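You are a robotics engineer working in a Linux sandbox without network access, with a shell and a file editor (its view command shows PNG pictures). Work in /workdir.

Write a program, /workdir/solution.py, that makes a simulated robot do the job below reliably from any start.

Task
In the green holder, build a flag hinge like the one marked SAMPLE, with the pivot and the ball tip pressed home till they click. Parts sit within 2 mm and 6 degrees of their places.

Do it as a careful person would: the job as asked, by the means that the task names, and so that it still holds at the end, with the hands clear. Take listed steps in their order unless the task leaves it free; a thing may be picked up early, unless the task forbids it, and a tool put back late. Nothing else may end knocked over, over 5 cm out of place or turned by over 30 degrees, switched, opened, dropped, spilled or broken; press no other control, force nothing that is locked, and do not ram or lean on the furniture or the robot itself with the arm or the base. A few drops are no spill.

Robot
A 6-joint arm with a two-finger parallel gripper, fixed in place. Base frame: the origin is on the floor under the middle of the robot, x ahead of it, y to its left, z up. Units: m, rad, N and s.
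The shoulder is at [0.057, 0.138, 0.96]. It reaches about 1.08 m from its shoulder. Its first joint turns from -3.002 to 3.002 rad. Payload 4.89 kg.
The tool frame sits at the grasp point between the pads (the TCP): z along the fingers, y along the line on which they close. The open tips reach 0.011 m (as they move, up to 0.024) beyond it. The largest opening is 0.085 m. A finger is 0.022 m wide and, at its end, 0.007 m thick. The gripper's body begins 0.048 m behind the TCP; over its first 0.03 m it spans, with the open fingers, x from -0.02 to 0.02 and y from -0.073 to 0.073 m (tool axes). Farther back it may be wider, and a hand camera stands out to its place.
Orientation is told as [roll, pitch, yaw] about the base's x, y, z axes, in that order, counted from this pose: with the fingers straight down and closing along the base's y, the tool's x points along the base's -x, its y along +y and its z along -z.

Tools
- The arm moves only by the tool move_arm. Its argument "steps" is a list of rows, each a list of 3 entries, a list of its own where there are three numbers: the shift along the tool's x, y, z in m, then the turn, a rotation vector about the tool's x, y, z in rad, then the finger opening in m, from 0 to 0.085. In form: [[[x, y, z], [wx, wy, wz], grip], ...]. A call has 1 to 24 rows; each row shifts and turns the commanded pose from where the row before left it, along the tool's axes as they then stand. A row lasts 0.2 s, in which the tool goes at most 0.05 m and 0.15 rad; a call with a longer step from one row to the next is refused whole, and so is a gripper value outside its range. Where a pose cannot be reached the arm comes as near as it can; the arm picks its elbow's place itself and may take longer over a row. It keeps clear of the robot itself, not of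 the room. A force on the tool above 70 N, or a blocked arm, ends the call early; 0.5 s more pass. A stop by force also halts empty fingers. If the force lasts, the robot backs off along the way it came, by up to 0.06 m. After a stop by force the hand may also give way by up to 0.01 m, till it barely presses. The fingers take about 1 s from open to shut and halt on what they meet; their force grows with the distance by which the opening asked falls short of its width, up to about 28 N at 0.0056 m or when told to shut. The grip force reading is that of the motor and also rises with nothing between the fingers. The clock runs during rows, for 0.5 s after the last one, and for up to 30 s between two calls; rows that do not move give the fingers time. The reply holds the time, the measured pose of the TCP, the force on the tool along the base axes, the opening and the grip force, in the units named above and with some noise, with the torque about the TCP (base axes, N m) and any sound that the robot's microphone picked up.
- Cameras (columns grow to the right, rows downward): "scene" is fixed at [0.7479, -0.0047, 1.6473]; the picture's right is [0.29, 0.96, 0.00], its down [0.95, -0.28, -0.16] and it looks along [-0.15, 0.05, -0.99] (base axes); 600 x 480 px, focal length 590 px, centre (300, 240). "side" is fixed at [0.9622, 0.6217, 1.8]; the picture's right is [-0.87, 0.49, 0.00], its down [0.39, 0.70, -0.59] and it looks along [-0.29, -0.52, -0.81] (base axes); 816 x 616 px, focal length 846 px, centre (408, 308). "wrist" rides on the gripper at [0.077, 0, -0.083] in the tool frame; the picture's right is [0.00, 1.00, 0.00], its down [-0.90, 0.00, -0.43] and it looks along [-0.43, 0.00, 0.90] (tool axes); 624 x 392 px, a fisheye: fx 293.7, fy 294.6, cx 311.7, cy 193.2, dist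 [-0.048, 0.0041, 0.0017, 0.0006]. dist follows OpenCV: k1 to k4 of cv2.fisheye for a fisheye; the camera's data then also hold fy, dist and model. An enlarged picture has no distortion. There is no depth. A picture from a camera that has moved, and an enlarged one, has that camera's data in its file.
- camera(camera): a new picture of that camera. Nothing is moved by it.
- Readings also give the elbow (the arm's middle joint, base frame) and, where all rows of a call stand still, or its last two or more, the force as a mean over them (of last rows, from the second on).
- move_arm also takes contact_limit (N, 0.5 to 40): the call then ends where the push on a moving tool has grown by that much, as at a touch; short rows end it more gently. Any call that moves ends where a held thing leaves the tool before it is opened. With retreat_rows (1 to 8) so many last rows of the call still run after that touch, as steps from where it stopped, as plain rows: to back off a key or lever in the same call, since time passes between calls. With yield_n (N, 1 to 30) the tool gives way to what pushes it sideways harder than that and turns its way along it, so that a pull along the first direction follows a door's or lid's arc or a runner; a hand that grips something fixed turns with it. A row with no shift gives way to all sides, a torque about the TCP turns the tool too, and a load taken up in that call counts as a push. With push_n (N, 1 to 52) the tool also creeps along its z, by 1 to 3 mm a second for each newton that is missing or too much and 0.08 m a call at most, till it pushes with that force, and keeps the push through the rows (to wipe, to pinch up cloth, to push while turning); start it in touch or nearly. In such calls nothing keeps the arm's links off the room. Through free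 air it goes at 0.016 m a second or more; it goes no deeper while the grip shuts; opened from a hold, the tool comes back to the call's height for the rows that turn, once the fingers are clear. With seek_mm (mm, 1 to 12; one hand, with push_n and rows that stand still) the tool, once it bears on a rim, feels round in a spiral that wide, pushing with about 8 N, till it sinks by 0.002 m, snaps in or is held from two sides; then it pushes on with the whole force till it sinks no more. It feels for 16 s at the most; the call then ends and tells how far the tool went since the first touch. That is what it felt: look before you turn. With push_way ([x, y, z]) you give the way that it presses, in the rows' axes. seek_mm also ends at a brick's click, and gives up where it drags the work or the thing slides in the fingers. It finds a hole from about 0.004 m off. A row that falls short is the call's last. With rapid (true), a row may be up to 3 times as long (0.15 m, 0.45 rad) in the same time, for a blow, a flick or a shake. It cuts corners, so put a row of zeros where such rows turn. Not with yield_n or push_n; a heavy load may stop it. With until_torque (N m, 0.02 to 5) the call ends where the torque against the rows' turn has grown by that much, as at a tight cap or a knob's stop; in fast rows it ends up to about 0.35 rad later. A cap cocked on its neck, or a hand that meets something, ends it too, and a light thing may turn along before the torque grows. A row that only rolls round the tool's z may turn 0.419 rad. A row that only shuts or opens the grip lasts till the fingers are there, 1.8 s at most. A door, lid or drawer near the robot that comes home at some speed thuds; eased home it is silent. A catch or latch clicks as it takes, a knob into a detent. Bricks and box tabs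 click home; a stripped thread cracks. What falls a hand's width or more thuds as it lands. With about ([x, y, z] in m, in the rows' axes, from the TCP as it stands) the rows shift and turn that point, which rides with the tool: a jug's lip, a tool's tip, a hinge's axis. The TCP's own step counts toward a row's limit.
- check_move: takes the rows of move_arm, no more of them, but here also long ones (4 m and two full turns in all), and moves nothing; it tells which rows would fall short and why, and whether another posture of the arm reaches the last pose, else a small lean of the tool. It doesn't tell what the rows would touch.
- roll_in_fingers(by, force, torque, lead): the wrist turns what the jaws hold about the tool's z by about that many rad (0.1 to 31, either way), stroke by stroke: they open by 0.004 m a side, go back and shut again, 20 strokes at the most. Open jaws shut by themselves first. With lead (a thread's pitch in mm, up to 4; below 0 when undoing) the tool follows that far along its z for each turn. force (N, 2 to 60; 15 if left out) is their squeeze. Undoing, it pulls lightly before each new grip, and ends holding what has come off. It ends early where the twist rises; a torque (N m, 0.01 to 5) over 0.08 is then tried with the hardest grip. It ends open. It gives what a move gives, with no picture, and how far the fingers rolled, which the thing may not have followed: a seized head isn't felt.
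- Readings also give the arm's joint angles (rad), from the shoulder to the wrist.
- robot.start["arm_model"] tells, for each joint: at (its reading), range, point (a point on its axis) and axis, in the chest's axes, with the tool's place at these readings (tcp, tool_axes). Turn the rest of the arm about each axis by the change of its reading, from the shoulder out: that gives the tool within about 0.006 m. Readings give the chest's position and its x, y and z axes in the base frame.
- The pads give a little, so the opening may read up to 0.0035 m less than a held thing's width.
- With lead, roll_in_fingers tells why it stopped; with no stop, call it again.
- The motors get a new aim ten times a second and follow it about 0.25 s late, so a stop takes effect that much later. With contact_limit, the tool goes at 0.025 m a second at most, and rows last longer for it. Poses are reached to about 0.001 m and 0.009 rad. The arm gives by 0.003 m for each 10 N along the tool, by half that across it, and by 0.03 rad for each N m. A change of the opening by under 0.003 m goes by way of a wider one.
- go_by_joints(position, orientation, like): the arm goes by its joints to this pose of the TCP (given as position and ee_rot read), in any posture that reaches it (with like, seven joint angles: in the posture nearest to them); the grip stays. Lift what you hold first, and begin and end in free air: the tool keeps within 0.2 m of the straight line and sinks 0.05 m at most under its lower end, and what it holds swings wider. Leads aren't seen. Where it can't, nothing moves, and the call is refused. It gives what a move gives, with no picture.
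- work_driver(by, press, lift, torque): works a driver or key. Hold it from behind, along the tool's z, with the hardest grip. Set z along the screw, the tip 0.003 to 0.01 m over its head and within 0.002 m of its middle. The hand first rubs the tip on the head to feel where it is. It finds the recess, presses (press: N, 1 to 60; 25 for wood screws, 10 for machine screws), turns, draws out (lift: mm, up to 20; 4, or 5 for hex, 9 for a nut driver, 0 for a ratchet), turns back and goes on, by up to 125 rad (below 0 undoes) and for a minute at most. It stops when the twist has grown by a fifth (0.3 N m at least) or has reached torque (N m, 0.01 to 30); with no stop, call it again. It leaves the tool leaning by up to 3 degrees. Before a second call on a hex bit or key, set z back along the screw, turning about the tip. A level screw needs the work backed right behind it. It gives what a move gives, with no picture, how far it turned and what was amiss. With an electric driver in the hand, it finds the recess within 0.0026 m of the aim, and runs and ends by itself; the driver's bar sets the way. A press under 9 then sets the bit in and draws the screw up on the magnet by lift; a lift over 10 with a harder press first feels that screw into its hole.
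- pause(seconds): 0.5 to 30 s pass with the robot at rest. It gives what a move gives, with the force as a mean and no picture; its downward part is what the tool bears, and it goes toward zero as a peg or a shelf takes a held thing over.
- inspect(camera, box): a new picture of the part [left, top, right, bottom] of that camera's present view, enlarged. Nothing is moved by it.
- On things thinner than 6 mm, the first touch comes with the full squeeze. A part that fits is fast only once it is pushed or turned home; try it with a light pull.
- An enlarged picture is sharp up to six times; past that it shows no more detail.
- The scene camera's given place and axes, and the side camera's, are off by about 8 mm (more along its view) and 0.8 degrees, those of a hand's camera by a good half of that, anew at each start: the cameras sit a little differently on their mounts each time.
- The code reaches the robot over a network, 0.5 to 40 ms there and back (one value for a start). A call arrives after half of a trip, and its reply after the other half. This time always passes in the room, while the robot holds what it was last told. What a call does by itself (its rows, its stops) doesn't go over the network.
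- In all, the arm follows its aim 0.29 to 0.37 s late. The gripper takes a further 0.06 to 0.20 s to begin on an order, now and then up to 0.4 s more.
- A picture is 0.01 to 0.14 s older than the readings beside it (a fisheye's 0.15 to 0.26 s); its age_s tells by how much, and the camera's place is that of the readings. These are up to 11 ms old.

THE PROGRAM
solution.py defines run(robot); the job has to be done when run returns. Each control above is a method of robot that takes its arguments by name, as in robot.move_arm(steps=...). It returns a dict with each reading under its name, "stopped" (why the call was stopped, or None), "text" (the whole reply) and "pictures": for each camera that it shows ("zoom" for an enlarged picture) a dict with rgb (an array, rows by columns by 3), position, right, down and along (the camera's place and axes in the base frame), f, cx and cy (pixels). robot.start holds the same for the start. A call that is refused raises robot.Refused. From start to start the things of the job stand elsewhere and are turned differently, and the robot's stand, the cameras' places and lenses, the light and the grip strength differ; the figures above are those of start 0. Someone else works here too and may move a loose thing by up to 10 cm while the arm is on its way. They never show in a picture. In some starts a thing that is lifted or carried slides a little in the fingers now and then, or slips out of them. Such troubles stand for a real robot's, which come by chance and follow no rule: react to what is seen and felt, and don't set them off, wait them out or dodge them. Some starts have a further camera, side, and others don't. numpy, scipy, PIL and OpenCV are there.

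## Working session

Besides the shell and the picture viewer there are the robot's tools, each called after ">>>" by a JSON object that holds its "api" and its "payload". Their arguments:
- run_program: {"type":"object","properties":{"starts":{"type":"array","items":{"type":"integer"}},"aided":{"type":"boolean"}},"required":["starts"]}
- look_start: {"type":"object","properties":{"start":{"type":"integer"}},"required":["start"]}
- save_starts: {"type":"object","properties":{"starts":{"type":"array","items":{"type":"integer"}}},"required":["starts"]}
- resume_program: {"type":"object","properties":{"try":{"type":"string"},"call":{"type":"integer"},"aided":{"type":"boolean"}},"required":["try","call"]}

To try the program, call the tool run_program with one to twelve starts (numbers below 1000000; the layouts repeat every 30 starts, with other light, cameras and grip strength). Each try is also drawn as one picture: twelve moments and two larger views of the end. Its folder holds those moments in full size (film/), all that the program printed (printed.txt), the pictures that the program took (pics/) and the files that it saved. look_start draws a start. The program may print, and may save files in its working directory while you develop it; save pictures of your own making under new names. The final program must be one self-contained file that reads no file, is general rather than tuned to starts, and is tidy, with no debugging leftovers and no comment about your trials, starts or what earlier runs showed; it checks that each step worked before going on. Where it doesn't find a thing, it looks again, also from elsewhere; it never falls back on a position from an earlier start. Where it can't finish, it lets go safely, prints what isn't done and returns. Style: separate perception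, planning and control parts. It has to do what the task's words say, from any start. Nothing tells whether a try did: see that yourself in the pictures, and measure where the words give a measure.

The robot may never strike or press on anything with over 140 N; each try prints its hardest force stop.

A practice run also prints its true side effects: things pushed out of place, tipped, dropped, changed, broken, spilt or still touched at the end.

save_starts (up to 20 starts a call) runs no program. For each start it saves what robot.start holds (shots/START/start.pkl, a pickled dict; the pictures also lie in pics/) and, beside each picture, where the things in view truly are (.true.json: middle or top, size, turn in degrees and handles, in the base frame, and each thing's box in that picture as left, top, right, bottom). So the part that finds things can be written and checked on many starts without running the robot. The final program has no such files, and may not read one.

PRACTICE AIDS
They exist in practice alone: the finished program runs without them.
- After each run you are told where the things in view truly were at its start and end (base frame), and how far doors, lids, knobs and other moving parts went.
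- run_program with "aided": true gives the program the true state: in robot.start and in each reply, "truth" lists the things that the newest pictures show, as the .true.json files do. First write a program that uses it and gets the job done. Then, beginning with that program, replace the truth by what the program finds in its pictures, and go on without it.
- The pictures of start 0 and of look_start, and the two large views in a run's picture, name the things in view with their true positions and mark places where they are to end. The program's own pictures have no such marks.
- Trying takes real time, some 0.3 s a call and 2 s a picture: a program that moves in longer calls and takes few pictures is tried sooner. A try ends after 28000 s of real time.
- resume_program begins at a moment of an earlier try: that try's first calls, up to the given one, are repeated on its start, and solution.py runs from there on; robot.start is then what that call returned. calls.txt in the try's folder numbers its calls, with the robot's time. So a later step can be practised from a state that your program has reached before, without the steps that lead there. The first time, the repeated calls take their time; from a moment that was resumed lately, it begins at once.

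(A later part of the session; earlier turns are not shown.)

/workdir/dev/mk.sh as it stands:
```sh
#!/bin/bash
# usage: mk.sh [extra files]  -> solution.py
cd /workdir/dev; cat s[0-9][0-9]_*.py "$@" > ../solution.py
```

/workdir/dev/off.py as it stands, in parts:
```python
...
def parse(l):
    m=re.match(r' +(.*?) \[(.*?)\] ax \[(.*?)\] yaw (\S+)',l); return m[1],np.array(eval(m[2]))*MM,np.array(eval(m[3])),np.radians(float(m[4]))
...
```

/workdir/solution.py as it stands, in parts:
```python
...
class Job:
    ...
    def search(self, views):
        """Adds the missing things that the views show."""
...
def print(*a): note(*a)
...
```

```bash
cd /workdir/dev; cat s04_plan.py
```

```text
# ======================================================================================
# Planning: what the arm reaches, what the hand keeps clear of, grasps and paths
# ======================================================================================

SHOULDER = np.array([0.06, 0.0, 0.96])
UPPER_ARM, FOREARM, SIDE_STEP, WRIST_LINK, TOOL_LENGTH = 0.425, 0.392, 0.134, 0.1, 0.242
JOINT_RADIUS = 0.068    # of a ball round each of the wrist's joints
ROLL_LIMIT = 2.95
HOVER = 0.032           # how far over its place a carried part is looked at
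CARRY_HEIGHT = 0.055    # a part that is carried so high clears the wings wherever they stand
LEANS = (0, -0.15, 0.15, -0.3, 0.3, -0.45, 0.45)    # of the hand, where it cannot be upright
FINGERS_DOWN = np.diag([-1.0, 1.0, -1.0])


class Posture:
    """The arm, elbow up, with its TCP at a point and its fingers along a direction."""

    def __init__(self, point, direction):
        self.point, self.direction = point, direction
        wrist = point - TOOL_LENGTH * direction - SHOULDER
        swing = heading(wrist) - np.arcsin(SIDE_STEP / max(np.hypot(*wrist[:2]), SIDE_STEP))
        out, side = level(swing), level(swing + np.pi / 2)
        self.link = unit(np.cross(direction, side))
        forearm_end = wrist - WRIST_LINK * self.link - SIDE_STEP * side
        span = np.linalg.norm(forearm_end)
        self.slack = UPPER_ARM + FOREARM - span
        self.joints = SHOULDER + np.array([wrist, wrist - WRIST_LINK * self.link, forearm_end])
        bend = np.arccos(np.clip((span ** 2 + FOREARM ** 2 - UPPER_ARM ** 2) / (2 * span * FOREARM), -1, 1))
        forearm_pitch = np.arctan2(forearm_end @ out, forearm_end[2]) + bend
        wrist_bend = forearm_pitch - np.arctan2(-self.link[2], self.link @ out)
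        self.sideways = direction @ side
        toward_forearm = 0.78 if wrist_bend > 0.6 else 0.5      # any more, and the hand would meet it
        self.reachable = (self.slack > 0.008 and span > 0.3 and -1.0 < wrist_bend < 3.3
                          and -toward_forearm < self.sideways < 0.92)

    def roll_of(self, tool):
        """The last joint's angle for a tool pose."""
        return float(np.arctan2(np.cross(-self.link, tool[:3, 0]) @ self.direction, -self.link @ tool[:3, 0]))

    def tool_at(self, roll):
        return pose(frame(self.direction, -self.link) @ turn(roll * EZ), self.point)


def posture(tool):
    return Posture(tool[:3, 3], tool[:3, 2])


def roll(tool):
    return posture(tool).roll_of(tool)


def reachable(tool):
    return posture(tool).reachable and abs(roll(tool)) < ROLL_LIMIT


def drawn_in(tool):
    """The tool pose, shifted toward the robot as far as the reach calls for."""
    inward = -unit(tool[:3, 3] * [1, 1, 0])
    poses = [shifted(tool, step * 0.01 * inward) for step in range(24)]
    return next(filter(reachable, poses), tool)


def aimed(point, yaw, lean=0.0):
    """The tool at a point, fingers down, turned by yaw and then leant about its closing line."""
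    return pose(turn(yaw * EZ) @ FINGERS_DOWN @ turn(lean * EY), point)


def sweep(start, end, stride=0.04, swing=0.13):
    """Poses on a straight way from start to end that keeps the last joint within its range."""
    rolls = roll(start), roll(end)
    angle = abs(rolls[1] - rolls[0]) + angle_between(start[:3, 2], end[:3, 2])
    count = max(1, int(np.ceil(max(gap(start, end)[0] / stride, angle / swing))))
    while True:
        poses = [start]
        for share in np.arange(1, count + 1) / count:
            direction, point = ((1 - share) * start[:3, 2:] + share * end[:3, 2:]).T
            poses.append(Posture(point, unit(direction)).tool_at(np.dot(rolls, [1 - share, share])))
        if count > 200 or max(gap(a, b)[1] for a, b in itertools.pairwise(poses)) <= swing:
            return poses[1:]
        count += 1 + count // 5


class Room:
    """The bench top and the things on it, as far as they are in the way."""

    def __init__(self, height, bodies):
        self.height = height
        self.points = np.concatenate([np.zeros((0, 3)), *(body.skin() for body in bodies)])

    def clearance(self, body, above=-np.inf):
        """How far a body is from the things, counting only their parts above a height."""
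        near = np.linalg.norm(self.points - body.middle, axis=1) < body.radius + 0.03
        near &= self.points[:, 2] > above
        return float(body.distance(self.points[near]).min(initial=0.03))

    def top(self, point, radius=0.018, below=np.inf):
        """The height of what stands close round a point."""
        near = (np.linalg.norm((self.points - point)[:, :2], axis=1) < radius) & (self.points[:, 2] < below)
        return float(self.points[near, 2].max(initial=self.height))

    def floor(self, point):
        """The height of the bench, or of a board, under a point."""
        return self.top(point, 5 * MM, self.height + (BOARD_TOP + 4) * MM)

    def is_clear(self, body, margin):
        return body.skin()[:, 2].min() > self.height + margin and self.clearance(body) > margin

    def admits(self, tool, opening, margin, held=None):
        """Whether the arm reaches the pose with the hand, the wrist and what is held all clear."""
        if not reachable(tool):
            return False
        joints = posture(tool).joints
        if joints[:, 2].min() < self.height + JOINT_RADIUS + 0.02:
            return False
        if np.linalg.norm(self.points[:, None] - joints, axis=2).min(initial=1) < JOINT_RADIUS + 0.01:
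            return False
        return all(self.is_clear(body, margin) for body in carried(tool, opening, held))


def carried(tool, opening, held):
    """The hand at a tool pose, and what it holds."""
    return [hand(tool, opening)] + ([held.within(tool)] if held else [])


def lowest(tool, opening, held=None):
    """The height of the lowest point of the hand and of what it holds."""
    return min(body.skin()[:, 2].min() for body in carried(tool, opening, held))


def way_over(room, start, end, opening, held, height):
    """Legs (lists of poses) from start up to a height above the bench, across, and down to end."""
    def corners(tool):
        rise = max(room.height + height - lowest(tool, opening, held), 0)
        high = shifted(tool, rise * EZ)
        while rise > 0 and not reachable(shifted(tool, rise * EZ)):
            rise -= 0.01
        return [tool, shifted(tool, max(rise, 0) * EZ), drawn_in(high)]

    legs = itertools.pairwise(corners(start) + corners(end)[::-1])
    return [sweep(a, b) for a, b in legs if max(gap(a, b)) > 1e-4]


def way_along(room, start, end, opening, held):
    """Legs from start to end that lift a part no higher than the things on its way call for."""
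    def needed(tool):
        least = room.height + CARRY_HEIGHT - lowest(tool, opening, held)
        for rise in least + np.arange(16) * 0.01:
            if room.admits(shifted(tool, rise * EZ), opening, 0.02, held):
                return rise
        return least

    line = [start, *sweep(start, end, 0.025)]
    heights = np.array([tool[2, 3] + needed(tool) for tool in line])
    heights[[0, -1]] = np.maximum(heights[[0, -1]], (start[2, 3], end[2, 3]))
    rows = np.arange(len(line))
    ramps = (heights - 0.028 * np.abs(rows[:, None] - rows)).max(axis=1)
    line = [shifted(tool, (z - tool[2, 3]) * EZ) for tool, z in zip(line, ramps)]
    return [sweep(start, line[0], 0.02), line[1:], sweep(line[-1], end, 0.02)]


def plan_way(room, start, end, opening, held=None):
    """The legs of a free way from start to end."""
    @functools.cache
    def way(height):
        if height is None:
            return way_along(room, start, end, opening, held)
        return way_over(room, start, end, opening, held, height)

    heights = [0] * (gap(start, end)[0] < 0.12) + [None] * bool(held) + [0.13, 0.2, 0.27]
    for margin, height in itertools.product((0.015, 0.004), heights):
        rows = itertools.pairwise([start, *itertools.chain(*way(height))])
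        if all(room.admits(p, opening, min(margin, 0.3 * min(gap(p, start)[0], gap(p, end)[0])), held)
               for a, b in rows for p in sweep(a, b, 0.015) if gap(p, start)[0] > 0.01):
            return way(height)
    raise NoWay("no free way for the arm")


def viewpoint(target, yaw, lean, distance, aside=0.0):
    """The tool pose from which the camera sees a target above the fingers, aside of the middle."""
    tool = aimed(target, yaw, lean)
    return shifted(tool, -tool[:3, :3] @ carry(NOMINAL_MOUNT, distance * unit([aside, -0.08, 1])))


def plan_view(room, target, yaw, distance, lean=0.0, aside=0.0, floor=0.0):
    """A free viewpoint as near to the wished one as can be, with the hand floor above the bench."""
    options = itertools.product(LEANS, (0, 0.4, -0.4, 0.8, -0.8), (0, 0.04, 0.08))
    for more_lean, more_yaw, farther in sorted(options, key=lambda o: 2 * abs(o[0]) + abs(o[1]) + 8 * o[2]):
        tool = viewpoint(target, yaw + more_yaw, lean + more_lean, distance + farther, aside)
        if (posture(tool).slack > 0.025 and lowest(tool, WIDEST) > room.height + floor
                and room.admits(tool, WIDEST, 0.015)):
            return tool
    raise NoWay("no free place to look from")


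# How far above a standing part's lower end the finger tips come, mm.
PINCH_HEIGHT = {SHORT: 22, LONG: 20, PIVOT: 66, WASHER: -5, RACE: -3.5, TIP: 2.5}
# How far from a lying part's lower end the lowest corner of the pads comes, mm.
CORNER_HEIGHT = {SHORT: 41, LONG: 41, PIVOT: 68, WASHER: 2, RACE: 6, TIP: 11}

# Where the finger tips take the long wing's leaf to turn it, in the wing's frame, mm.
LEAF_GRIP = np.array([60, 0, 30])


class Grasp:
    """The tool's pose in a part's frame, the part's width there, and what it costs to use.

    In a snug grasp the fingers, opened no more than they must, go on until they touch.
    In a rough one the part may turn as the fingers shut on it.
    """

    def __init__(self, tool, width, cost, snug=False, rough=False):
        self.tool, self.width, self.cost, self.snug, self.rough = tool, width, cost, snug, rough
        self.opening = width + (5 if snug else 12) * MM


def thickness(shape):
    return (10 if shape is PIVOT else 20) * MM


def stands(part):
    return tilt(part.pose) < 0.6


def pinches(room, part, leans=LEANS):
    """Grasps across a standing part's axis that keep the finger tips above what it stands on."""
    width, wish = thickness(part.shape), PINCH_HEIGHT[part.shape] * MM
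    depth = max(wish, room.floor(part.at) + MM - part.at[2])
    if part.shape in WINGS:
        yaws = [(side + off, 0.5 * abs(off)) for side in (0, np.pi) for off in (0, -0.25, 0.25, -0.45, 0.45)]
    else:
        yaws = [(yaw, 0.0) for yaw in np.arange(24) * np.pi / 12]
    for (yaw, cost), lean in itertools.product(yaws, leans):
        low_side = -np.sign(lean) * PAD * MM
        rotation = aimed((0, 0, 0), yaw, lean)[:3, :3]
        aside = abs(lean) * low_side
        rise = abs(np.sin(lean)) * abs(low_side - aside)
        tool = pose(rotation, (depth + rise) * EZ - rotation @ [aside, 0, finger_reach(width)])
        yield Grasp(tool, width, cost + 2 * abs(lean), snug=depth > wish + 2 * MM)


def laying_pinches(room, part):
    """Slanted grasps on a wing that stands on its head, with which the hand can lay it down."""
    righted = part.turned(np.pi * EX, part.shape.bounds[0])
    for grasp in pinches(room, righted, (-0.78, 0.78, -0.55, 0.55)):
        yield Grasp(inverse(part.pose) @ righted.pose @ grasp.tool, grasp.width, grasp.cost, rough=True)


def side_pinches(room, part, leans, heights):
    """Grasps across a lying part's axis, with the hand leant toward the end that belongs on top.

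    The fingers go as far past the axis as the bench, the boards and the part's own leaf allow.
    """
    width = thickness(part.shape)
    rolls = np.arange(-16, 17) * 0.05 if part.shape in WINGS else (0, -0.2, 0.2, -0.45, 0.45)
    for roll_, lean, height, side in itertools.product(rolls, leans, np.array(heights) * MM, (1, -1)):
        out = level(heading(part.pose[2, :3]) + roll_)
        rotation = frame(-np.cos(lean) * out - np.sin(lean) * EZ, side * EZ)
        corner = rotation @ [side * np.sign(lean) * PAD * MM, 0, finger_reach(width)]
        for depth in np.array([9, 7, 5.5, 4.5, 4, 3.5, 3, 2.5, 2]) * MM:
            tool = pose(rotation, height * EZ - depth * out - corner)
            grasp = Grasp(tool, width, 8 * MM / depth, snug=True)
            shut, opened = hand(tool, width + 2 * MM), hand(part.pose @ tool, grasp.opening)
            if part.shape.distance(shut.skin()).min() > 0 and room.is_clear(opened, 0):
                yield grasp
                break


def raising_grasps(room, part):
    """Grasps on a lying part that leave the hand above the bench once the part is stood up."""
    leans = (0.25, 0.35, 0.45) if part.shape in WINGS else (0.6, 0.72, 0.84)
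    return list(side_pinches(room, part, leans, [CORNER_HEIGHT[part.shape]]))


def clasps(part):
    """Grasps on the two ends of a lying wing's knuckle."""
    for roll_, side in itertools.product((0, -0.3, 0.3), (1, -1)):
        out = level(heading(part.pose[2, :3]) + roll_)
        rotation = frame(-out, side * np.cross(out, EZ))
        tool = pose(rotation, KNUCKLE / 2 * MM * EZ + (finger_reach(KNUCKLE * MM) - 5 * MM) * out)
        yield Grasp(tool, KNUCKLE * MM, abs(roll_))


def grabs(room, part):
    """Rough grasps from above across whatever comes between the fingers, for a part in any pose.

    It is best if the pads meet the part right opposite each other, well up from their tips,
    and close to its middle.
    """
    skin, back = part.skin(), inverse(part.pose)
    heights = room.floor(part.middle) + np.array([1, 11.5, 20, 28, 38, 50]) * MM
    heights = heights[heights < skin[:, 2].max() - 1.5 * MM]
    for yaw, lean, z in itertools.product(np.arange(24) * np.pi / 12, (0, -0.25, 0.25, -0.5, 0.5), heights):
        axes = aimed((0, 0, 0), yaw, lean)[:3, :3]
        points = (skin - part.middle) @ axes
        for x in np.arange(points[:, 0].min() + 5 * MM, points[:, 0].max() - 4 * MM, 4 * MM):
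            tips = (z + abs(np.sin(lean)) * PAD * MM - part.middle[2] - x * axes[2, 0]) / axes[2, 2]
            inside = points[(np.abs(points[:, 0] - x) < PAD * MM) & (points[:, 2] < tips)]
            width = np.ptp(inside[:, 1]) if len(inside) > 5 else 0
            if not 3 * MM < width < WIDEST - 12 * MM:
                continue
            left = inside[inside[:, 1] < inside[:, 1].min() + 0.7 * MM]
            right = inside[inside[:, 1] > inside[:, 1].max() - 0.7 * MM]
            skew = np.linalg.norm((left[:, None] - right)[..., ::2], axis=2).min() / width
            bite = tips - max(left[:, 2].min(), right[:, 2].min())
            at = part.middle + axes @ [x, inside[:, 1].min() + width / 2, tips - finger_reach(width)]
            lever = np.hypot(*(at - part.middle)[:2])
            cost = 4 * skew + 2 * max(0, 1 - bite / (4 * MM)) + 40 * lever + abs(lean)
            yield Grasp(back @ pose(axes, at), width, cost, snug=True, rough=True)


def standoff(part, grasp, clear):
    """The grasp's tool pose, drawn back until the hand is clear above the part."""
    tool = part.pose @ grasp.tool
    back = (part.skin()[:, 2].max() + clear - lowest(tool, grasp.opening)) / -tool[2, 2]
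    while back > 0 and not reachable(shifted(tool, -back * tool[:3, 2])):
        back -= 0.01
    return shifted(tool, -back * tool[:3, 2])


def poised(point, opening):
    """The tool pose with the finger tips at a point, as upright as the reach allows."""
    tools = [aimed(point, heading(point), -0.03 * step) @ pose(None, -finger_reach(opening) * EZ)
             for step in range(8)]
    return next(filter(reachable, tools), tools[0])


def ease(room, tool, opening, back, above):
    """The cost of coming to a tool pose from one that is shifted by back; infinite if it cannot be."""
    way = [shifted(tool, share * back) for share in (0, 0.3, 0.6, 1)]
    if not all(room.admits(p, opening, 0) for p in way):
        return np.inf
    clearance = min(room.clearance(hand(p, opening), above) for p in way)
    return (1.2 * max(0, 1 - clearance / (7 * MM)) + 0.6 * max(0, 1 - posture(way[-1]).slack / 0.04)
            + 0.3 * max(0, abs(roll(tool)) - 2.4) + max(0, abs(posture(tool).sideways) - 0.6))


class Place:
    """Poses, each with a cost, at which a part may be set down, and the height where it enters."""

    def __init__(self, poses, entry):
        self.poses, self.entry = poses, entry


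def seat_of(holder, shape, height):
    return Body(shape, holder.pose @ pose(turn(np.pi * EZ * (shape is LONG)), height * MM * EZ))


def place_in_hinge(seat, floor):
    """The place of a part whose seat lies over the holder's floor at the given height."""
    yaws = [0] if seat.shape in WINGS else np.arange(24) * np.pi / 12
    entry = {SHORT: HOLDER_WALL, PIVOT: KNUCKLE}.get(seat.shape, BORE_FLOOR + PIVOT_LENGTH)
    return Place([(0.0, seat.pose @ pose(turn(yaw * EZ))) for yaw in yaws], floor + entry * MM)


def place_on_bench(room, holder, shape, rotations, near, anyhow=False):
    """Free spots on the bench between the holder and the robot, for a part turned in one of some ways.

    Unless it may lie anyhow, a lying part is to lie so that it is easy to stand up from there.
    """
    def is_handy(tool, opening):
        arm = posture(tool)
        return (arm.reachable and arm.slack > 0.04 and abs(arm.sideways) < 0.65 and abs(roll(tool)) < 2.7
                and room.clearance(hand(tool, opening)) > 0.01)

    stances = [rested(shape, rotation) for rotation in rotations]
    along, inward = holder.pose[:3, 0], -holder.pose[:3, 1] * np.sign(holder.pose[:3, 1] @ holder.at)
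    spots, poses = [], []
    for x, y in itertools.product(np.arange(-8, 10) * 0.04, (0.02, 0.06, 0.1, 0.14)):
        at = np.array([*(holder.at + x * along + y * inward)[:2], room.height])
        free = np.linalg.norm((room.points - at)[:, :2], axis=1).min() - stances[0].radius
        if free > 0.012:
            spots.append((15 * max(0, 0.05 - free) + 2 * np.linalg.norm((at - near)[:2]), at))
    spots = sorted(spots, key=lambda spot: spot[0])[:14]
    for stance in stances:
        raising = [] if anyhow or stands(stance) else raising_grasps(Room(0.0, []), stance)
        raising = [grasp for grasp in raising if grasp.tool[2, 0] > 0][::2]     # with the camera on top
        for (cost, at), yaw in itertools.product(spots, np.arange(24) * np.pi / 12):
            target = pose(turn(yaw * EZ), at) @ stance.pose
            if not raising or any(is_handy(target @ grasp.tool, grasp.opening) for grasp in raising):
                poses.append((cost, target))
    return Place(poses, room.height)


def letting_go(held, target, opening):
    """The tool pose at which a part is let go. It slides the last bit if the fingers stick out."""
    tool, foot = target @ inverse(held.pose), Body(held.shape, target).skin()[:, 2].min()
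    return shifted(tool, max(0, foot + 1.5 * MM - lowest(tool, opening)) * EZ)


def cheapest(options, more_cost, enough):
    """The (cost, item) with the lowest sum of its given cost and a further, dearly computed one.

    The search ends early when enough items have proved possible.
    """
    found = [(np.inf, None)]
    for cost, item in sorted(options, key=lambda option: option[0]):
        if cost >= found[0][0] or len(found) > enough:
            break
        cost += more_cost(item)
        if np.isfinite(cost):
            found = sorted([*found, (cost, item)], key=lambda option: option[0])
    return found[0]


def plan_placing(room, held, opening, place, near):
    """The cheapest (cost, pose of the part) for setting the held part down at a place."""
    def lowering(target):
        rise = place.entry - Body(held.shape, target).skin()[:, 2].min() + HOVER
        return ease(room, letting_go(held, target, opening), opening, rise * EZ, room.height + 0.012)

    options = [(cost + 0.08 * abs(roll(tool) - roll(near)), target) for cost, target in place.poses
               for tool in [target @ inverse(held.pose)] if reachable(tool)]
    return cheapest(options, lowering, 5)


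def plan_grasp(room, part, grasps, place, start):
    """The cheapest grasp with which the part can be both picked up and set down at a place."""
    def handling(grasp):
        tool = part.pose @ grasp.tool
        cost = ease(room, tool, grasp.opening, -0.06 * tool[:3, 2], part.skin()[:, 2].min() + MM)
        if np.isfinite(cost):
            held = Body(part.shape, inverse(grasp.tool))
            cost += plan_placing(room, held, grasp.width + 12 * MM, place, tool)[0]
        return cost

    options = [(grasp.cost + 0.08 * abs(roll(tool) - roll(start)), grasp) for grasp in grasps
               for tool in [part.pose @ grasp.tool]
               if reachable(tool) and reachable(shifted(tool, 0.05 * EZ))]
    return cheapest(options, handling, 12)[1]


def plan_handling(room, holder, part, goal, start):
    """A grasp and a place for a part: the goal if that can be, else a spot from which it can."""
    def on_bench(rotations, anyhow=False):
        return place_on_bench(room, holder, part.shape, rotations, part.middle, anyhow)

    def options():
        if stands(part):
            yield list(pinches(room, part)), goal
            yield list(pinches(room, part)), on_bench([np.eye(3)])
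        elif part.shape is SHORT and tilt(part.pose) > np.pi - 0.6:
            yield list(laying_pinches(room, part)), on_bench([turn(-np.pi / 2 * EY)], anyhow=True)
        else:
            grasps = raising_grasps(room, part)
            yield grasps, on_bench([np.eye(3)]) if part.shape in WINGS else goal
            length = part.shape.skin[:, 2].max() / MM
            grasps += side_pinches(room, part, (0, -0.3, 0.3), length * np.array([0.5, 0.3, 0.7]))
            grasps += clasps(part) if part.shape in WINGS else []
            lying = [body.pose[:3, :3] for body in resting(part.shape) if abs(body.pose[2, 2]) < 0.3][::2]
            yield grasps, on_bench(lying or [np.eye(3)])
        yield list(grabs(room, part)), on_bench([part.pose[:3, :3]], anyhow=True)

    for grasps, place in options():
        grasp = plan_grasp(room, part, grasps, place, start)
        if grasp:
            return grasp, place
    raise NoWay(f"there is no way to take hold of the {part.shape.name}")
```

```bash
cd /workdir; dev/mk.sh; ls -la runs/032_start394; grep -n '#14[0-9] ' runs/032_start394/log.txt | head -2; awk '/#136 /,/#180 /' runs/032_start394/log.txt | cut -c1-190; cat dev/v.py; cat dev/sum.sh dev/lg.sh
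```

```text
total 1708
drwxr-xr-x   2 agent agent    4096 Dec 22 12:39 .
drwxr-xr-x 142 agent agent    4096 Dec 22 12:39 ..
-rw-r--r--   1 agent agent   19465 Jan  1  1970 calls.txt
-rw-r--r--   1 agent agent       0 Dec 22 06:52 fault.txt
-rw-r--r--   1 agent agent 1489748 Jan  1  1970 film.png
-rw-r--r--   1 agent agent  113694 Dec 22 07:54 log.txt
-rw-r--r--   1 agent agent      43 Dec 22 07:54 printed.txt
-rw-r--r--   1 agent agent  107003 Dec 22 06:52 solution.py
247:   #140 t306.4 [4]  p[810.5, -64.7, 898.9] F[-0.01, 0.1, 0.11] w0.0197 g45.2  
248:   #141 t307.9 [4]  p[809.6, -64.6, 897.8] F[-0.06, 0.05, -0.36] w0.0197 g45.0  
   #136 t298.2 [7]  p[779.4, 152.8, 823.2] F[-0.18, 0.15, -0.15] w0.0197 g45.0  
> set_down
> line_up
   #137 t303.0 [18]  p[808.0, -66.0, 926.5] F[-0.05, -0.21, -0.14] w0.0197 g44.9  
> measure_held
   #138 view 32 rss 298
      find_held [32]  washer [808.4, -66.6, 908.1] ax [0.013, 0.001, 1.0] yaw -90.1 q 0.89 moved [-0.3, -0.4, -0.2] 1deg
   #139 t304.9 [4]  p[810.5, -64.7, 899.0] F[0.17, -0.12, -0.18] w0.0197 g44.6  
   #140 t306.4 [4]  p[810.5, -64.7, 898.9] F[-0.01, 0.1, 0.11] w0.0197 g45.2  
   #141 t307.9 [4]  p[809.6, -64.6, 897.8] F[-0.06, 0.05, -0.36] w0.0197 g45.0  
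   #142 t312.6 [20] push_n=5 p[809.7, -64.5, 856.6] F[-0.08, -0.11, 0.02] w0.0197 g44.6  
   #143 t315.5 [11] push_n=5 p[809.7, -64.5, 834.2] F[-0.23, -0.28, -0.05] w0.0197 g44.3  
   #144 t316.6 [2] push_n=2.5 p[809.4, -64.9, 831.7] F[-0.76, -0.35, 0.1] w0.0197 g44.7  
   #145 t317.7 [2] push_n=2.5 p[809.5, -65.0, 830.0] F[-0.54, -0.6, -0.1] w0.0197 g44.9  
> release washer [810.2, -65.2, 804.4] ax [0.0, 0.001, 1.0] yaw -89.9 q 0.00
   #146 t319.6 [4]  p[809.8, -63.8, 830.2] F[-0.12, 0.0, 0.03] w0.0293 g0.1  
   #147 t321.9 [8]  p[808.1, -64.4, 910.3] F[-0.17, 0.12, 0.24] w0.0293 g0.1  
> review
   #148 t323.9 [6]  p[785.9, -44.4, 945.2] F[-0.02, -0.01, 0.38] w0.0293 g0.1  
   #149 view 33 rss 298
   #150 t328.5 [18]  p[787.0, -85.1, 943.3] F[0.2, 0.36, 0.32] w0.0293 g0.0  
   #151 view 34 rss 298
      find_over [33, 34]  washer [810.1, -65.3, 809.2] ax [0.034, 0.07, 0.997] yaw -88.3 q 0.75 moved [-0.1, -0.0, 4.8] 5deg
< add_next 6s
> add_next
> approach washer [810.1, -65.3, 809.2] ax [0.034, 0.07, 0.997] yaw -88.3 q 0.75
      plan goal cost 0.00 snug False tool z [-0.03, -0.07, -1.0] y [-0.73, 0.69, -0.02] 2.1s
> stand_off washer [810.1, -65.3, 809.2] ax [0.034, 0.07, 0.997] yaw -88.3 q 0.75
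   #152 t333.1 [6]  p[815.3, -58.5, 918.8] F[0.22, -0.38, -0.26] w0.0524 g0.0  
   #153 view 35 rss 298
> check_surroundings
      find_again [35]  washer [810.8, -64.6, 806.6] ax [0.001, 0.001, 1.0] yaw -88.3 q 0.82 moved [0.7, 0.7, -2.6] 4deg
   #154 view 36 rss 298
      find_again [36]  washer [810.7, -64.6, 806.9] ax [0.001, 0.001, 1.0] yaw -88.4 q 0.82 moved [0.6, 0.6, -2.3] 4deg
> stand_off washer [810.7, -64.6, 806.9] ax [0.001, 0.001, 1.0] yaw -88.4 q 0.75
   #155 t335.6 [5]  p[810.9, -63.5, 843.7] F[0.41, -0.12, -0.21] w0.0524 g0.0  
   #156 view 37 rss 298
      find_again [36, 37]  washer [810.0, -65.4, 810.6] ax [0.002, 0.002, 1.0] yaw -86.4 q 0.70 moved [-0.7, -0.8, 3.7] 2deg
< approach 3s
> pick_up washer [810.0, -65.4, 810.6] ax [0.002, 0.002, 1.0] yaw -86.4 q 0.75
   #157 t337.6 [5]  p[810.5, -65.3, 903.1] F[-0.13, 0.16, 0.14] w0.0323 g0.0  
   #158 t342.4 [20] push_n=5 p[809.7, -65.3, 860.7] F[0.1, 0.04, -0.15] w0.0323 g0.1  
   #159 t345.4 [12] push_n=5 p[810.0, -65.2, 835.7] F[0.01, -0.14, -0.08] w0.0323 g0.1  
   #160 t346.6 [2] push_n=5 p[810.2, -65.2, 831.8] F[0.16, 0.41, 0.15] w0.0323 g0.0  
   #161 t347.6 [2] push_n=2.5 p[810.2, -65.4, 829.7] F[0.26, -0.09, 0.15] w0.0323 g0.0  
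   #162 t349.6 [4]  p[810.2, -65.3, 829.7] F[-0.32, 0.11, 0.15] w0.0198 g44.5  
   #163 t352.5 [11]  p[810.0, -64.1, 906.1] F[-0.03, -0.1, -2.02] w0.0198 g44.9  
> set_down
> line_up
   #164 t354.1 [4]  p[810.8, -64.4, 926.4] F[-0.19, -0.2, -2.19] w0.0198 g44.6  
> measure_held
   #165 view 38 rss 298
      find_held [38]  washer [811.8, -63.6, 903.5] ax [0.108, 0.12, 0.987] yaw -89.4 q 0.72 moved [1.1, 0.8, -3.8] 9deg
   #166 t357.3 [7]  p[808.1, -70.4, 931.0] F[0.25, 0.26, -0.42] w0.0198 g44.8  
> measure_held
   #167 view 39 rss 298
      find_held [39]  washer [810.0, -67.1, 909.7] ax [0.026, 0.045, 0.999] yaw -74.9 q 0.96 moved [-0.5, -0.9, 1.1] 3deg
   #168 t359.2 [4]  p[807.2, -70.3, 901.0] F[0.16, 0.01, -0.37] w0.0198 g44.3  
   #169 t360.7 [4]  p[807.5, -69.1, 902.0] F[0.32, -0.13, -0.27] w0.0198 g44.4  
   #170 t365.4 [20] push_n=5 p[807.5, -69.1, 860.1] F[0.15, 0.02, 0.0] w0.0198 g45.2  
   #171 t368.4 [11] push_n=5 p[807.7, -69.1, 837.0] F[-0.02, -0.05, -0.01] w0.0198 g45.1  
   #172 t369.6 [3] push_n=2.5 p[807.6, -69.0, 834.5] F[-0.14, -0.04, -0.17] w0.0198 g44.8  
   #173 t370.8 [2] push_n=2.5 p[807.7, -69.3, 831.3] F[-0.17, 0.18, 0.17] w0.0198 g45.2  
> release washer [810.2, -65.2, 804.4] ax [0.0, 0.001, 1.0] yaw -74.9 q 0.00
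   #174 t372.4 [4]  p[807.7, -69.3, 831.3] F[0.02, 0.01, 0.36] w0.0296 g0.0  
   #175 t374.8 [8]  p[807.8, -69.0, 912.5] F[-0.12, -0.02, 0.23] w0.0296 g0.1  
> review
   #176 t376.9 [7]  p[786.3, -85.9, 944.9] F[0.04, -0.1, 0.06] w0.0296 g0.1  
   #177 view 40 rss 298
   #178 t381.5 [18]  p[785.0, -45.1, 944.7] F[-0.01, -0.1, 0.15] w0.0296 g0.0  
   #179 view 41 rss 298
      find_over [40, 41] NONE washer [807.6, -60.7, 813.6] ax [-0.372, 0.115, 0.921] yaw -90.7 q 0.13 moved [-2.6, 4.6, 9.2] 23deg
< review 6s
!! the washer is not seen in the hinge
Mishap: the washer is not seen in the hinge.
> take_bearings
> clear_hand
   #180 t388.9 [4]  p[785.0, -45.1, 944.7] F[0.06, 0.02, 0.14] w0.0396 g0.1  
# usage: v.py RUNDIR [view indices...]  -> pics/a.png with the fitted outlines
import sys,pickle,cv2,numpy as np,glob
d=glob.glob('/workdir/runs/'+sys.argv[1])[0]; D=pickle.load(open(d+'/views.pkl','rb'))
idx=[int(a) for a in sys.argv[2:]] or range(len(D['views'])); ims=[]
for i in idx:
    im=cv2.imdecode(D['views'][i]['jpg'],1)[...,::-1].copy(); last={}
    for j,name,p,px in D['fits']:
        if j==i: last[name]=px
    for k,px in enumerate(last.values()):
        for u in px: cv2.circle(im,tuple(np.round(u*16).astype(int).tolist()),16,[(0,0,255),(255,0,255),(0,255,255)][k%3],-1,cv2.LINE_AA,4)
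    cv2.putText(im,str(i),(8,40),0,1.3,(0,255,0),3); ims.append(im)
c=min(len(ims),2 if len(ims)==4 else 3 if len(ims)<=9 else 4 if len(ims)<=16 else 6)
while len(ims)%c: ims.append(ims[0]*0)
M=np.vstack([np.hstack(ims[i:i+c]) for i in range(0,len(ims),c)]); s=min(1,1400/M.shape[1])
cv2.imwrite('/workdir/pics/a.png',cv2.resize(M,None,fx=s,fy=s,interpolation=cv2.INTER_AREA))
#!/bin/bash
# usage: sum.sh RUNPREFIX  -> troubles and doubtful fits of each start
for d in /workdir/runs/$1_start*; do echo "== ${d##*/}: $(grep -c '^   #' $d/log.txt) calls, $(grep -o "heard': '[a-z, ]*" $d/log.txt | cut -c10- | tr '\n' ' ')"
grep -E "^DROP|^!!|^Trace|plan bench|^> press_home|^> swing|NONE| q 0\.[0-5].*moved|moved.*[^0-9]([5-9]|[1-9][0-9])\.[0-9][],]" $d/log.txt | sed -E 's/ ax \[[^]]*\]//; s/^ +//' | cut -c1-140; done
#!/bin/bash
# usage: lg.sh RUN [from-pattern]  -> condensed log without the moves
cat /workdir/runs/$1/log.txt | grep -vE "^   #[0-9]+ view" | grep -E "^[>!<]|heard|stopped|      (plan|held|mount)|^      (fit|  ?[a-z])|^[a-z]" | cut -c1-190
```

```bash
cd /workdir; dev/mk.sh; cat > dev/tidy.py <<'E'
import ast,re,collections
src=open('/workdir/solution.py').read(); t=ast.parse(src)
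print('lines',src.count('\n'),'long',[i+1 for i,l in enumerate(src.split('\n')) if len(l)>110],'trailing',[i+1 for i,l in enumerate(src.split('\n')) if l!=l.rstrip()])
words=collections.Counter(re.findall(r'[A-Za-z_]\w*',src))
defs=[n.name for n in ast.walk(t) if isinstance(n,(ast.FunctionDef,ast.ClassDef))]
for n in t.body:
    if isinstance(n,ast.Assign): defs+=[x.id for tg in n.targets for x in ast.walk(tg) if isinstance(x,ast.Name)]
    if isinstance(n,(ast.Import,ast.ImportFrom)): defs+=[(a.asname or a.name) for a in n.names]
used=collections.Counter([n.id for n in ast.walk(t) if isinstance(n,ast.Name) and isinstance(n.ctx,ast.Load)]+[n.attr for n in ast.walk(t) if isinstance(n,ast.Attribute) and isinstance(n.ctx,ast.Load)])
print('unused',[d for d in defs if not used[d] and d not in('run','__init__')])
print('attrs never read',sorted({n.attr for n in ast.walk(t) if isinstance(n,ast.Attribute) and isinstance(n.ctx,ast.Store) and not used[n.attr]}))
for f in ast.walk(t):
    if isinstance(f,ast.FunctionDef):
        loads={n.id for n in ast.walk(f) if isinstance(n,ast.Name) and isinstance(n.ctx,ast.Load)}
        st={n.id for n in ast.walk(f) if isinstance(n,ast.Name) and isinstance(n.ctx,ast.Store)}|{a.arg for a in f.args.args}
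        u=[s for s in st-loads if s not in('_','self')]
        if u: print('unused local',f.name,u)
print('suspicious',[l.strip() for l in src.split('\n') if re.search(r'\b(open\(|pickle|truth|debug|TODO|trial|start \d|print\()',l)])
E
python dev/tidy.py
```

```text
lines 2188 long [] trailing []
unused []
attrs never read []
suspicious ['print(f"Mishap: {trouble}.")', 'print(f"The hand could not be drawn back: {trouble}.")', 'print("The hinge is built.")', 'print(f"Not done: fitting the {\', \'.join(left)}." if left else "Not done: truing up the long wing.")']
```

>>> {"api": "run_program", "payload": {"starts": [1020,1051,1082,1113,1144,1175,1206,1237,1268,1299]}}

```text
start 1020: the program ran to its end; ended at 390 s after 227 calls; force stops 0; side effects: none; picture: runs/036_start1020/film.png
truly, at the start (base frame, m): short hinge wing middle [0.706, -0.068, 0.773], turned 164.0 degrees; brass washer middle [0.702, 0.222, 0.771], turned -98.0 degrees; black ball race middle [0.696, 0.176, 0.774], turned -98.0 degrees; brass washer middle [0.689, 0.131, 0.771], turned -98.0 degrees; long hinge wing middle [0.743, 0.009, 0.772], turned 179.0 degrees; stepped pivot middle [0.749, 0.204, 0.812], turned -98.0 degrees; ball tip middle [0.749, 0.158, 0.775], turned 85.0 degrees
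truly, at the end (base frame, m): short hinge wing middle [0.86, 0.066, 0.781], turned -89.0 degrees; brass washer middle [0.86, 0.084, 0.816], turned -109.0 degrees; black ball race middle [0.86, 0.085, 0.811], turned -107.0 degrees; brass washer middle [0.86, 0.085, 0.805], turned -80.0 degrees; long hinge wing middle [0.859, 0.119, 0.84], turned 91.0 degrees; stepped pivot middle [0.86, 0.085, 0.823], turned -105.0 degrees; ball tip middle [0.86, 0.085, 0.88], turned 79.0 degrees; parts board middle [0.718, 0.173, 0.772], turned -98.0 degrees; parts board middle [0.82, -0.105, 0.768], turned -90.0 degrees; raking hook middle [1.24, 0.229, 0.937], turned -87.0 degrees
The hinge is built.

start 1051: the program ran to its end; ended at 381 s after 225 calls; force stops 0; side effects: none; picture: runs/036_start1051/film.png
truly, at the start (base frame, m): short hinge wing middle [0.866, -0.048, 0.778], turned 12.0 degrees; brass washer middle [0.797, 0.2, 0.771], turned -123.0 degrees; black ball race middle [0.772, 0.161, 0.774], turned -123.0 degrees; brass washer middle [0.747, 0.123, 0.771], turned -123.0 degrees; long hinge wing middle [0.924, -0.278, 0.772], turned -166.0 degrees; stepped pivot middle [0.832, 0.164, 0.812], turned -123.0 degrees; ball tip middle [0.796, 0.109, 0.775], turned -123.0 degrees
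truly, at the end (base frame, m): short hinge wing middle [0.91, 0.015, 0.781], turned -90.0 degrees; brass washer middle [0.91, 0.034, 0.805], turned -140.0 degrees; black ball race middle [0.91, 0.034, 0.811], turned -120.0 degrees; brass washer middle [0.91, 0.034, 0.816], turned -120.0 degrees; long hinge wing middle [0.91, 0.069, 0.84], turned 90.0 degrees; stepped pivot middle [0.91, 0.035, 0.823], turned -135.0 degrees; ball tip middle [0.91, 0.035, 0.88], turned -136.0 degrees; parts board middle [0.79, 0.149, 0.772], turned -123.0 degrees; parts board middle [0.87, -0.155, 0.768], turned -90.0 degrees; raking hook middle [1.29, 0.179, 0.937], turned -87.0 degrees
truly, parts that move: hinge's free leaf turns from 178 (shut) to 0 (open) degrees: -0 at the start, -0 to -0 on the way, -0 at the end; hinge's free leaf turns from 178 (shut) to 0 (open) degrees: -0 at the start, -0 to -0 on the way, -0 at the end
The hinge is built.

start 1082: the program ran to its end; ended at 663 s after 372 calls; force stops 0; side effects: none; picture: runs/036_start1082/film.png
truly, at the start (base frame, m): short hinge wing middle [0.654, -0.136, 0.757], turned 91.0 degrees; brass washer middle [0.752, 0.095, 0.771], turned -126.0 degrees; black ball race middle [0.725, 0.057, 0.774], turned -126.0 degrees; brass washer middle [0.698, 0.02, 0.771], turned -126.0 degrees; long hinge wing middle [0.783, -0.311, 0.772], turned 45.0 degrees; stepped pivot middle [0.785, 0.057, 0.812], turned -126.0 degrees; ball tip middle [0.747, 0.004, 0.775], turned -126.0 degrees; parts board middle [0.742, 0.044, 0.772], turned -126.0 degrees; parts board middle [0.736, -0.166, 0.768], turned -114.0 degrees
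truly, at the end (base frame, m): short hinge wing middle [0.86, -0.034, 0.781], turned -90.0 degrees; brass washer middle [0.86, -0.015, 0.805], turned -150.0 degrees; black ball race middle [0.86, -0.015, 0.811], turned -109.0 degrees; brass washer middle [0.86, -0.015, 0.816], turned -125.0 degrees; long hinge wing middle [0.86, 0.019, 0.84], turned 90.0 degrees; stepped pivot middle [0.86, -0.015, 0.823], turned -135.0 degrees; ball tip middle [0.86, -0.015, 0.88], turned -137.0 degrees; parts board middle [0.742, 0.044, 0.772], turned -126.0 degrees; parts board middle [0.736, -0.166, 0.768], turned -114.0 degrees; raking hook middle [1.24, 0.129, 0.937], turned -87.0 degrees
truly, parts that move: press ram slides from 0 (shut) to 86 (open) mm: -0 at the start, -0 to -0 on the way, -0 at the end; hinge's free leaf turns from 178 (shut) to 0 (open) degrees: -0 at the start, -0 to -0 on the way, -0 at the end
Mishap: the arm was stopped on its way: stopped in row 9: the held thing left the tool; the commanded pose is now the measured one.
Mishap: the arm was stopped on its way: stopped in row 7: the held thing left the tool; the commanded pose is now the measured one.
Mishap: the hand touches something where it should be free.
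The hinge is built.

start 1113: the program ran to its end; ended at 392 s after 228 calls; force stops 0; side effects: none; picture: runs/036_start1113/film.png
truly, at the start (base frame, m): short hinge wing middle [0.653, -0.345, 0.773], turned 45.0 degrees; brass washer middle [0.695, 0.071, 0.771], turned -95.0 degrees; black ball race middle [0.691, 0.025, 0.774], turned -95.0 degrees; brass washer middle [0.686, -0.021, 0.771], turned -95.0 degrees; long hinge wing middle [0.694, -0.134, 0.772], turned -59.0 degrees; stepped pivot middle [0.742, 0.055, 0.812], turned -95.0 degrees; ball tip middle [0.735, 0.023, 0.775], turned 160.0 degrees; parts board middle [0.712, 0.023, 0.772], turned -95.0 degrees
truly, at the end (base frame, m): short hinge wing middle [0.81, -0.084, 0.781], turned -90.0 degrees; brass washer middle [0.81, -0.066, 0.805], turned -112.0 degrees; black ball race middle [0.81, -0.066, 0.811], turned -88.0 degrees; brass washer middle [0.81, -0.065, 0.816], turned -83.0 degrees; long hinge wing middle [0.81, -0.031, 0.84], turned 90.0 degrees; stepped pivot middle [0.81, -0.065, 0.823], turned -103.0 degrees; ball tip middle [0.81, -0.065, 0.88], turned 147.0 degrees; parts board middle [0.712, 0.023, 0.772], turned -95.0 degrees; parts board middle [0.77, -0.255, 0.768], turned -90.0 degrees; raking hook middle [1.19, 0.079, 0.937], turned -87.0 degrees
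truly, parts that move: press ram slides from 0 (shut) to 86 (open) mm: -0 at the start, -0 to -0 on the way, -0 at the end
The hinge is built.

start 1144: the program ran to its end; ended at 445 s after 260 calls; force stops 0; side effects: none; picture: runs/036_start1144/film.png
truly, at the start (base frame, m): short hinge wing middle [0.638, -0.283, 0.757], turned 84.0 degrees; brass washer middle [0.78, 0.153, 0.771], turned -53.0 degrees; black ball race middle [0.808, 0.116, 0.774], turned -53.0 degrees; brass washer middle [0.835, 0.08, 0.771], turned -53.0 degrees; long hinge wing middle [0.839, -0.279, 0.772], turned 82.0 degrees; stepped pivot middle [0.826, 0.174, 0.812], turned -53.0 degrees; ball tip middle [0.865, 0.122, 0.775], turned -53.0 degrees
truly, at the end (base frame, m): short hinge wing middle [0.81, -0.084, 0.781], turned -90.0 degrees; brass washer middle [0.81, -0.065, 0.805], turned -90.0 degrees; black ball race middle [0.81, -0.066, 0.811], turned -74.0 degrees; brass washer middle [0.81, -0.066, 0.816], turned -56.0 degrees; long hinge wing middle [0.81, -0.031, 0.84], turned 90.0 degrees; stepped pivot middle [0.81, -0.065, 0.823], turned -76.0 degrees; ball tip middle [0.81, -0.065, 0.88], turned -74.0 degrees; parts board middle [0.825, 0.13, 0.772], turned -53.0 degrees; parts board middle [0.715, -0.259, 0.768], turned -90.0 degrees; raking hook middle [1.19, 0.079, 0.937], turned -87.0 degrees
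truly, parts that move: press ram slides from 0 (shut) to 86 (open) mm: -0 at the start, -0 to -0 on the way, -0 at the end; hinge's free leaf turns from 178 (shut) to 0 (open) degrees: -0 at the start, -0 to -0 on the way, -0 at the end
The hinge is built.

start 1175: the program ran to its end; ended at 416 s after 243 calls; force stops 0; side effects: none; picture: runs/036_start1175/film.png
truly, at the start (base frame, m): short hinge wing middle [0.87, -0.114, 0.783], turned -76.0 degrees; brass washer middle [0.826, 0.278, 0.771], turned -79.0 degrees; black ball race middle [0.834, 0.232, 0.774], turned -79.0 degrees; brass washer middle [0.843, 0.187, 0.771], turned -79.0 degrees; long hinge wing middle [0.701, -0.151, 0.772], turned -154.0 degrees; stepped pivot middle [0.876, 0.276, 0.812], turned -79.0 degrees; ball tip middle [0.888, 0.212, 0.775], turned -79.0 degrees
truly, at the end (base frame, m): short hinge wing middle [0.86, 0.016, 0.781], turned -90.0 degrees; brass washer middle [0.86, 0.035, 0.816], turned -87.0 degrees; black ball race middle [0.86, 0.035, 0.811], turned -93.0 degrees; brass washer middle [0.86, 0.035, 0.805], turned -90.0 degrees; long hinge wing middle [0.86, 0.069, 0.84], turned 90.0 degrees; stepped pivot middle [0.86, 0.035, 0.823], turned -95.0 degrees; ball tip middle [0.86, 0.035, 0.88], turned -95.0 degrees; parts board middle [0.844, -0.125, 0.768], turned -102.0 degrees; parts board middle [0.856, 0.237, 0.772], turned -79.0 degrees; raking hook middle [1.24, 0.179, 0.937], turned -87.0 degrees
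The hinge is built.

start 1206: the program ran to its end; ended at 412 s after 233 calls; force stops 0; side effects: none; picture: runs/036_start1206/film.png
truly, at the start (base frame, m): short hinge wing middle [0.845, -0.299, 0.773], turned 21.0 degrees; brass washer middle [0.841, 0.245, 0.771], turned -91.0 degrees; black ball race middle [0.84, 0.199, 0.774], turned -91.0 degrees; brass washer middle [0.838, 0.153, 0.771], turned -91.0 degrees; long hinge wing middle [0.638, -0.02, 0.772], turned -132.0 degrees; stepped pivot middle [0.889, 0.233, 0.812], turned -91.0 degrees; ball tip middle [0.899, 0.163, 0.775], turned -118.0 degrees
truly, at the end (base frame, m): short hinge wing middle [0.81, 0.016, 0.781], turned -90.0 degrees; brass washer middle [0.81, 0.034, 0.816], turned -96.0 degrees; black ball race middle [0.81, 0.035, 0.811], turned -91.0 degrees; brass washer middle [0.81, 0.035, 0.805], turned -115.0 degrees; long hinge wing middle [0.81, 0.069, 0.84], turned 90.0 degrees; stepped pivot middle [0.81, 0.035, 0.823], turned -110.0 degrees; ball tip middle [0.81, 0.035, 0.88], turned -139.0 degrees; parts board middle [0.862, 0.198, 0.772], turned -91.0 degrees; parts board middle [0.77, -0.155, 0.768], turned -90.0 degrees; raking hook middle [1.19, 0.179, 0.937], turned -87.0 degrees
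truly, parts that move: press ram slides from 0 (shut) to 86 (open) mm: -0 at the start, -0 to -0 on the way, -0 at the end
The hinge is built.

start 1237: the program ran to its end; ended at 447 s after 252 calls; force stops 0; side effects: none; picture: runs/036_start1237/film.png
truly, at the start (base frame, m): short hinge wing middle [0.676, -0.106, 0.773], turned -141.0 degrees; brass washer middle [0.843, 0.287, 0.771], turned -79.0 degrees; black ball race middle [0.851, 0.241, 0.774], turned -79.0 degrees; brass washer middle [0.86, 0.196, 0.771], turned -79.0 degrees; long hinge wing middle [0.777, 0.073, 0.772], turned 51.0 degrees; stepped pivot middle [0.893, 0.285, 0.812], turned -79.0 degrees; ball tip middle [0.898, 0.205, 0.775], turned 2.0 degrees
truly, at the end (base frame, m): short hinge wing middle [0.86, 0.066, 0.781], turned -90.0 degrees; brass washer middle [0.86, 0.084, 0.805], turned -100.0 degrees; black ball race middle [0.86, 0.085, 0.811], turned -90.0 degrees; brass washer middle [0.86, 0.084, 0.816], turned -83.0 degrees; long hinge wing middle [0.859, 0.119, 0.84], turned 91.0 degrees; stepped pivot middle [0.86, 0.085, 0.823], turned -79.0 degrees; ball tip middle [0.86, 0.085, 0.88], turned -14.0 degrees; parts board middle [0.873, 0.245, 0.772], turned -79.0 degrees; parts board middle [0.82, -0.105, 0.768], turned -90.0 degrees; raking hook middle [1.24, 0.229, 0.937], turned -87.0 degrees
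truly, parts that move: press ram slides from 0 (shut) to 86 (open) mm: -0 at the start, -0 to -0 on the way, -0 at the end
Mishap: the arm was stopped on its way: stopped in row 13: the held thing left the tool; the commanded pose is now the measured one.
The hinge is built.

start 1268: the program ran to its end; ended at 393 s after 230 calls; force stops 0; side effects: none; picture: runs/036_start1268/film.png
truly, at the start (base frame, m): short hinge wing middle [0.899, -0.146, 0.773], turned -71.0 degrees; brass washer middle [0.751, 0.204, 0.771], turned -116.0 degrees; black ball race middle [0.731, 0.163, 0.774], turned -116.0 degrees; brass washer middle [0.711, 0.121, 0.771], turned -116.0 degrees; long hinge wing middle [0.766, -0.07, 0.772], turned 121.0 degrees; stepped pivot middle [0.79, 0.173, 0.812], turned -116.0 degrees; ball tip middle [0.752, 0.109, 0.775], turned -82.0 degrees
truly, at the end (base frame, m): short hinge wing middle [0.86, -0.034, 0.781], turned -90.0 degrees; brass washer middle [0.86, -0.015, 0.816], turned -137.0 degrees; black ball race middle [0.86, -0.015, 0.811], turned -125.0 degrees; brass washer middle [0.86, -0.015, 0.805], turned -123.0 degrees; long hinge wing middle [0.86, 0.019, 0.84], turned 89.0 degrees; stepped pivot middle [0.86, -0.015, 0.823], turned -136.0 degrees; ball tip middle [0.86, -0.015, 0.88], turned -87.0 degrees; parts board middle [0.751, 0.153, 0.772], turned -116.0 degrees; parts board middle [0.82, -0.205, 0.768], turned -90.0 degrees; raking hook middle [1.24, 0.129, 0.937], turned -87.0 degrees
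The hinge is built.

start 1299: the program ran to its end; ended at 532 s after 310 calls; force stops 0; side effects: none; picture: runs/036_start1299/film.png
truly, at the start (base frame, m): short hinge wing middle [0.642, -0.267, 0.783], turned -145.0 degrees; brass washer middle [0.694, 0.137, 0.771], turned -70.0 degrees; black ball race middle [0.71, 0.094, 0.774], turned -70.0 degrees; brass washer middle [0.725, 0.051, 0.771], turned -70.0 degrees; long hinge wing middle [0.817, -0.178, 0.772], turned 171.0 degrees; stepped pivot middle [0.744, 0.144, 0.812], turned -70.0 degrees; ball tip middle [0.782, 0.056, 0.775], turned -81.0 degrees; parts board middle [0.73, 0.101, 0.772], turned -70.0 degrees
truly, at the end (base frame, m): short hinge wing middle [0.81, -0.034, 0.781], turned -89.0 degrees; brass washer middle [0.81, -0.015, 0.816], turned -88.0 degrees; black ball race middle [0.81, -0.015, 0.811], turned -94.0 degrees; brass washer middle [0.81, -0.015, 0.805], turned -75.0 degrees; long hinge wing middle [0.809, 0.019, 0.84], turned 91.0 degrees; stepped pivot middle [0.81, -0.015, 0.823], turned -87.0 degrees; ball tip middle [0.81, -0.015, 0.88], turned -74.0 degrees; parts board middle [0.73, 0.101, 0.772], turned -70.0 degrees; parts board middle [0.686, -0.212, 0.768], turned -94.0 degrees; raking hook middle [1.19, 0.129, 0.937], turned -87.0 degrees
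truly, parts that move: press ram slides from 0 (shut) to 86 (open) mm: -0 at the start, -0 to -0 on the way, -0 at the end
Mishap: the arm was stopped on its way: stopped in row 7: the held thing left the tool; the commanded pose is now the measured one.
Mishap: the arm was stopped on its way: stopped in row 7: the held thing left the tool; the commanded pose is now the measured one.
The hinge is built.
```

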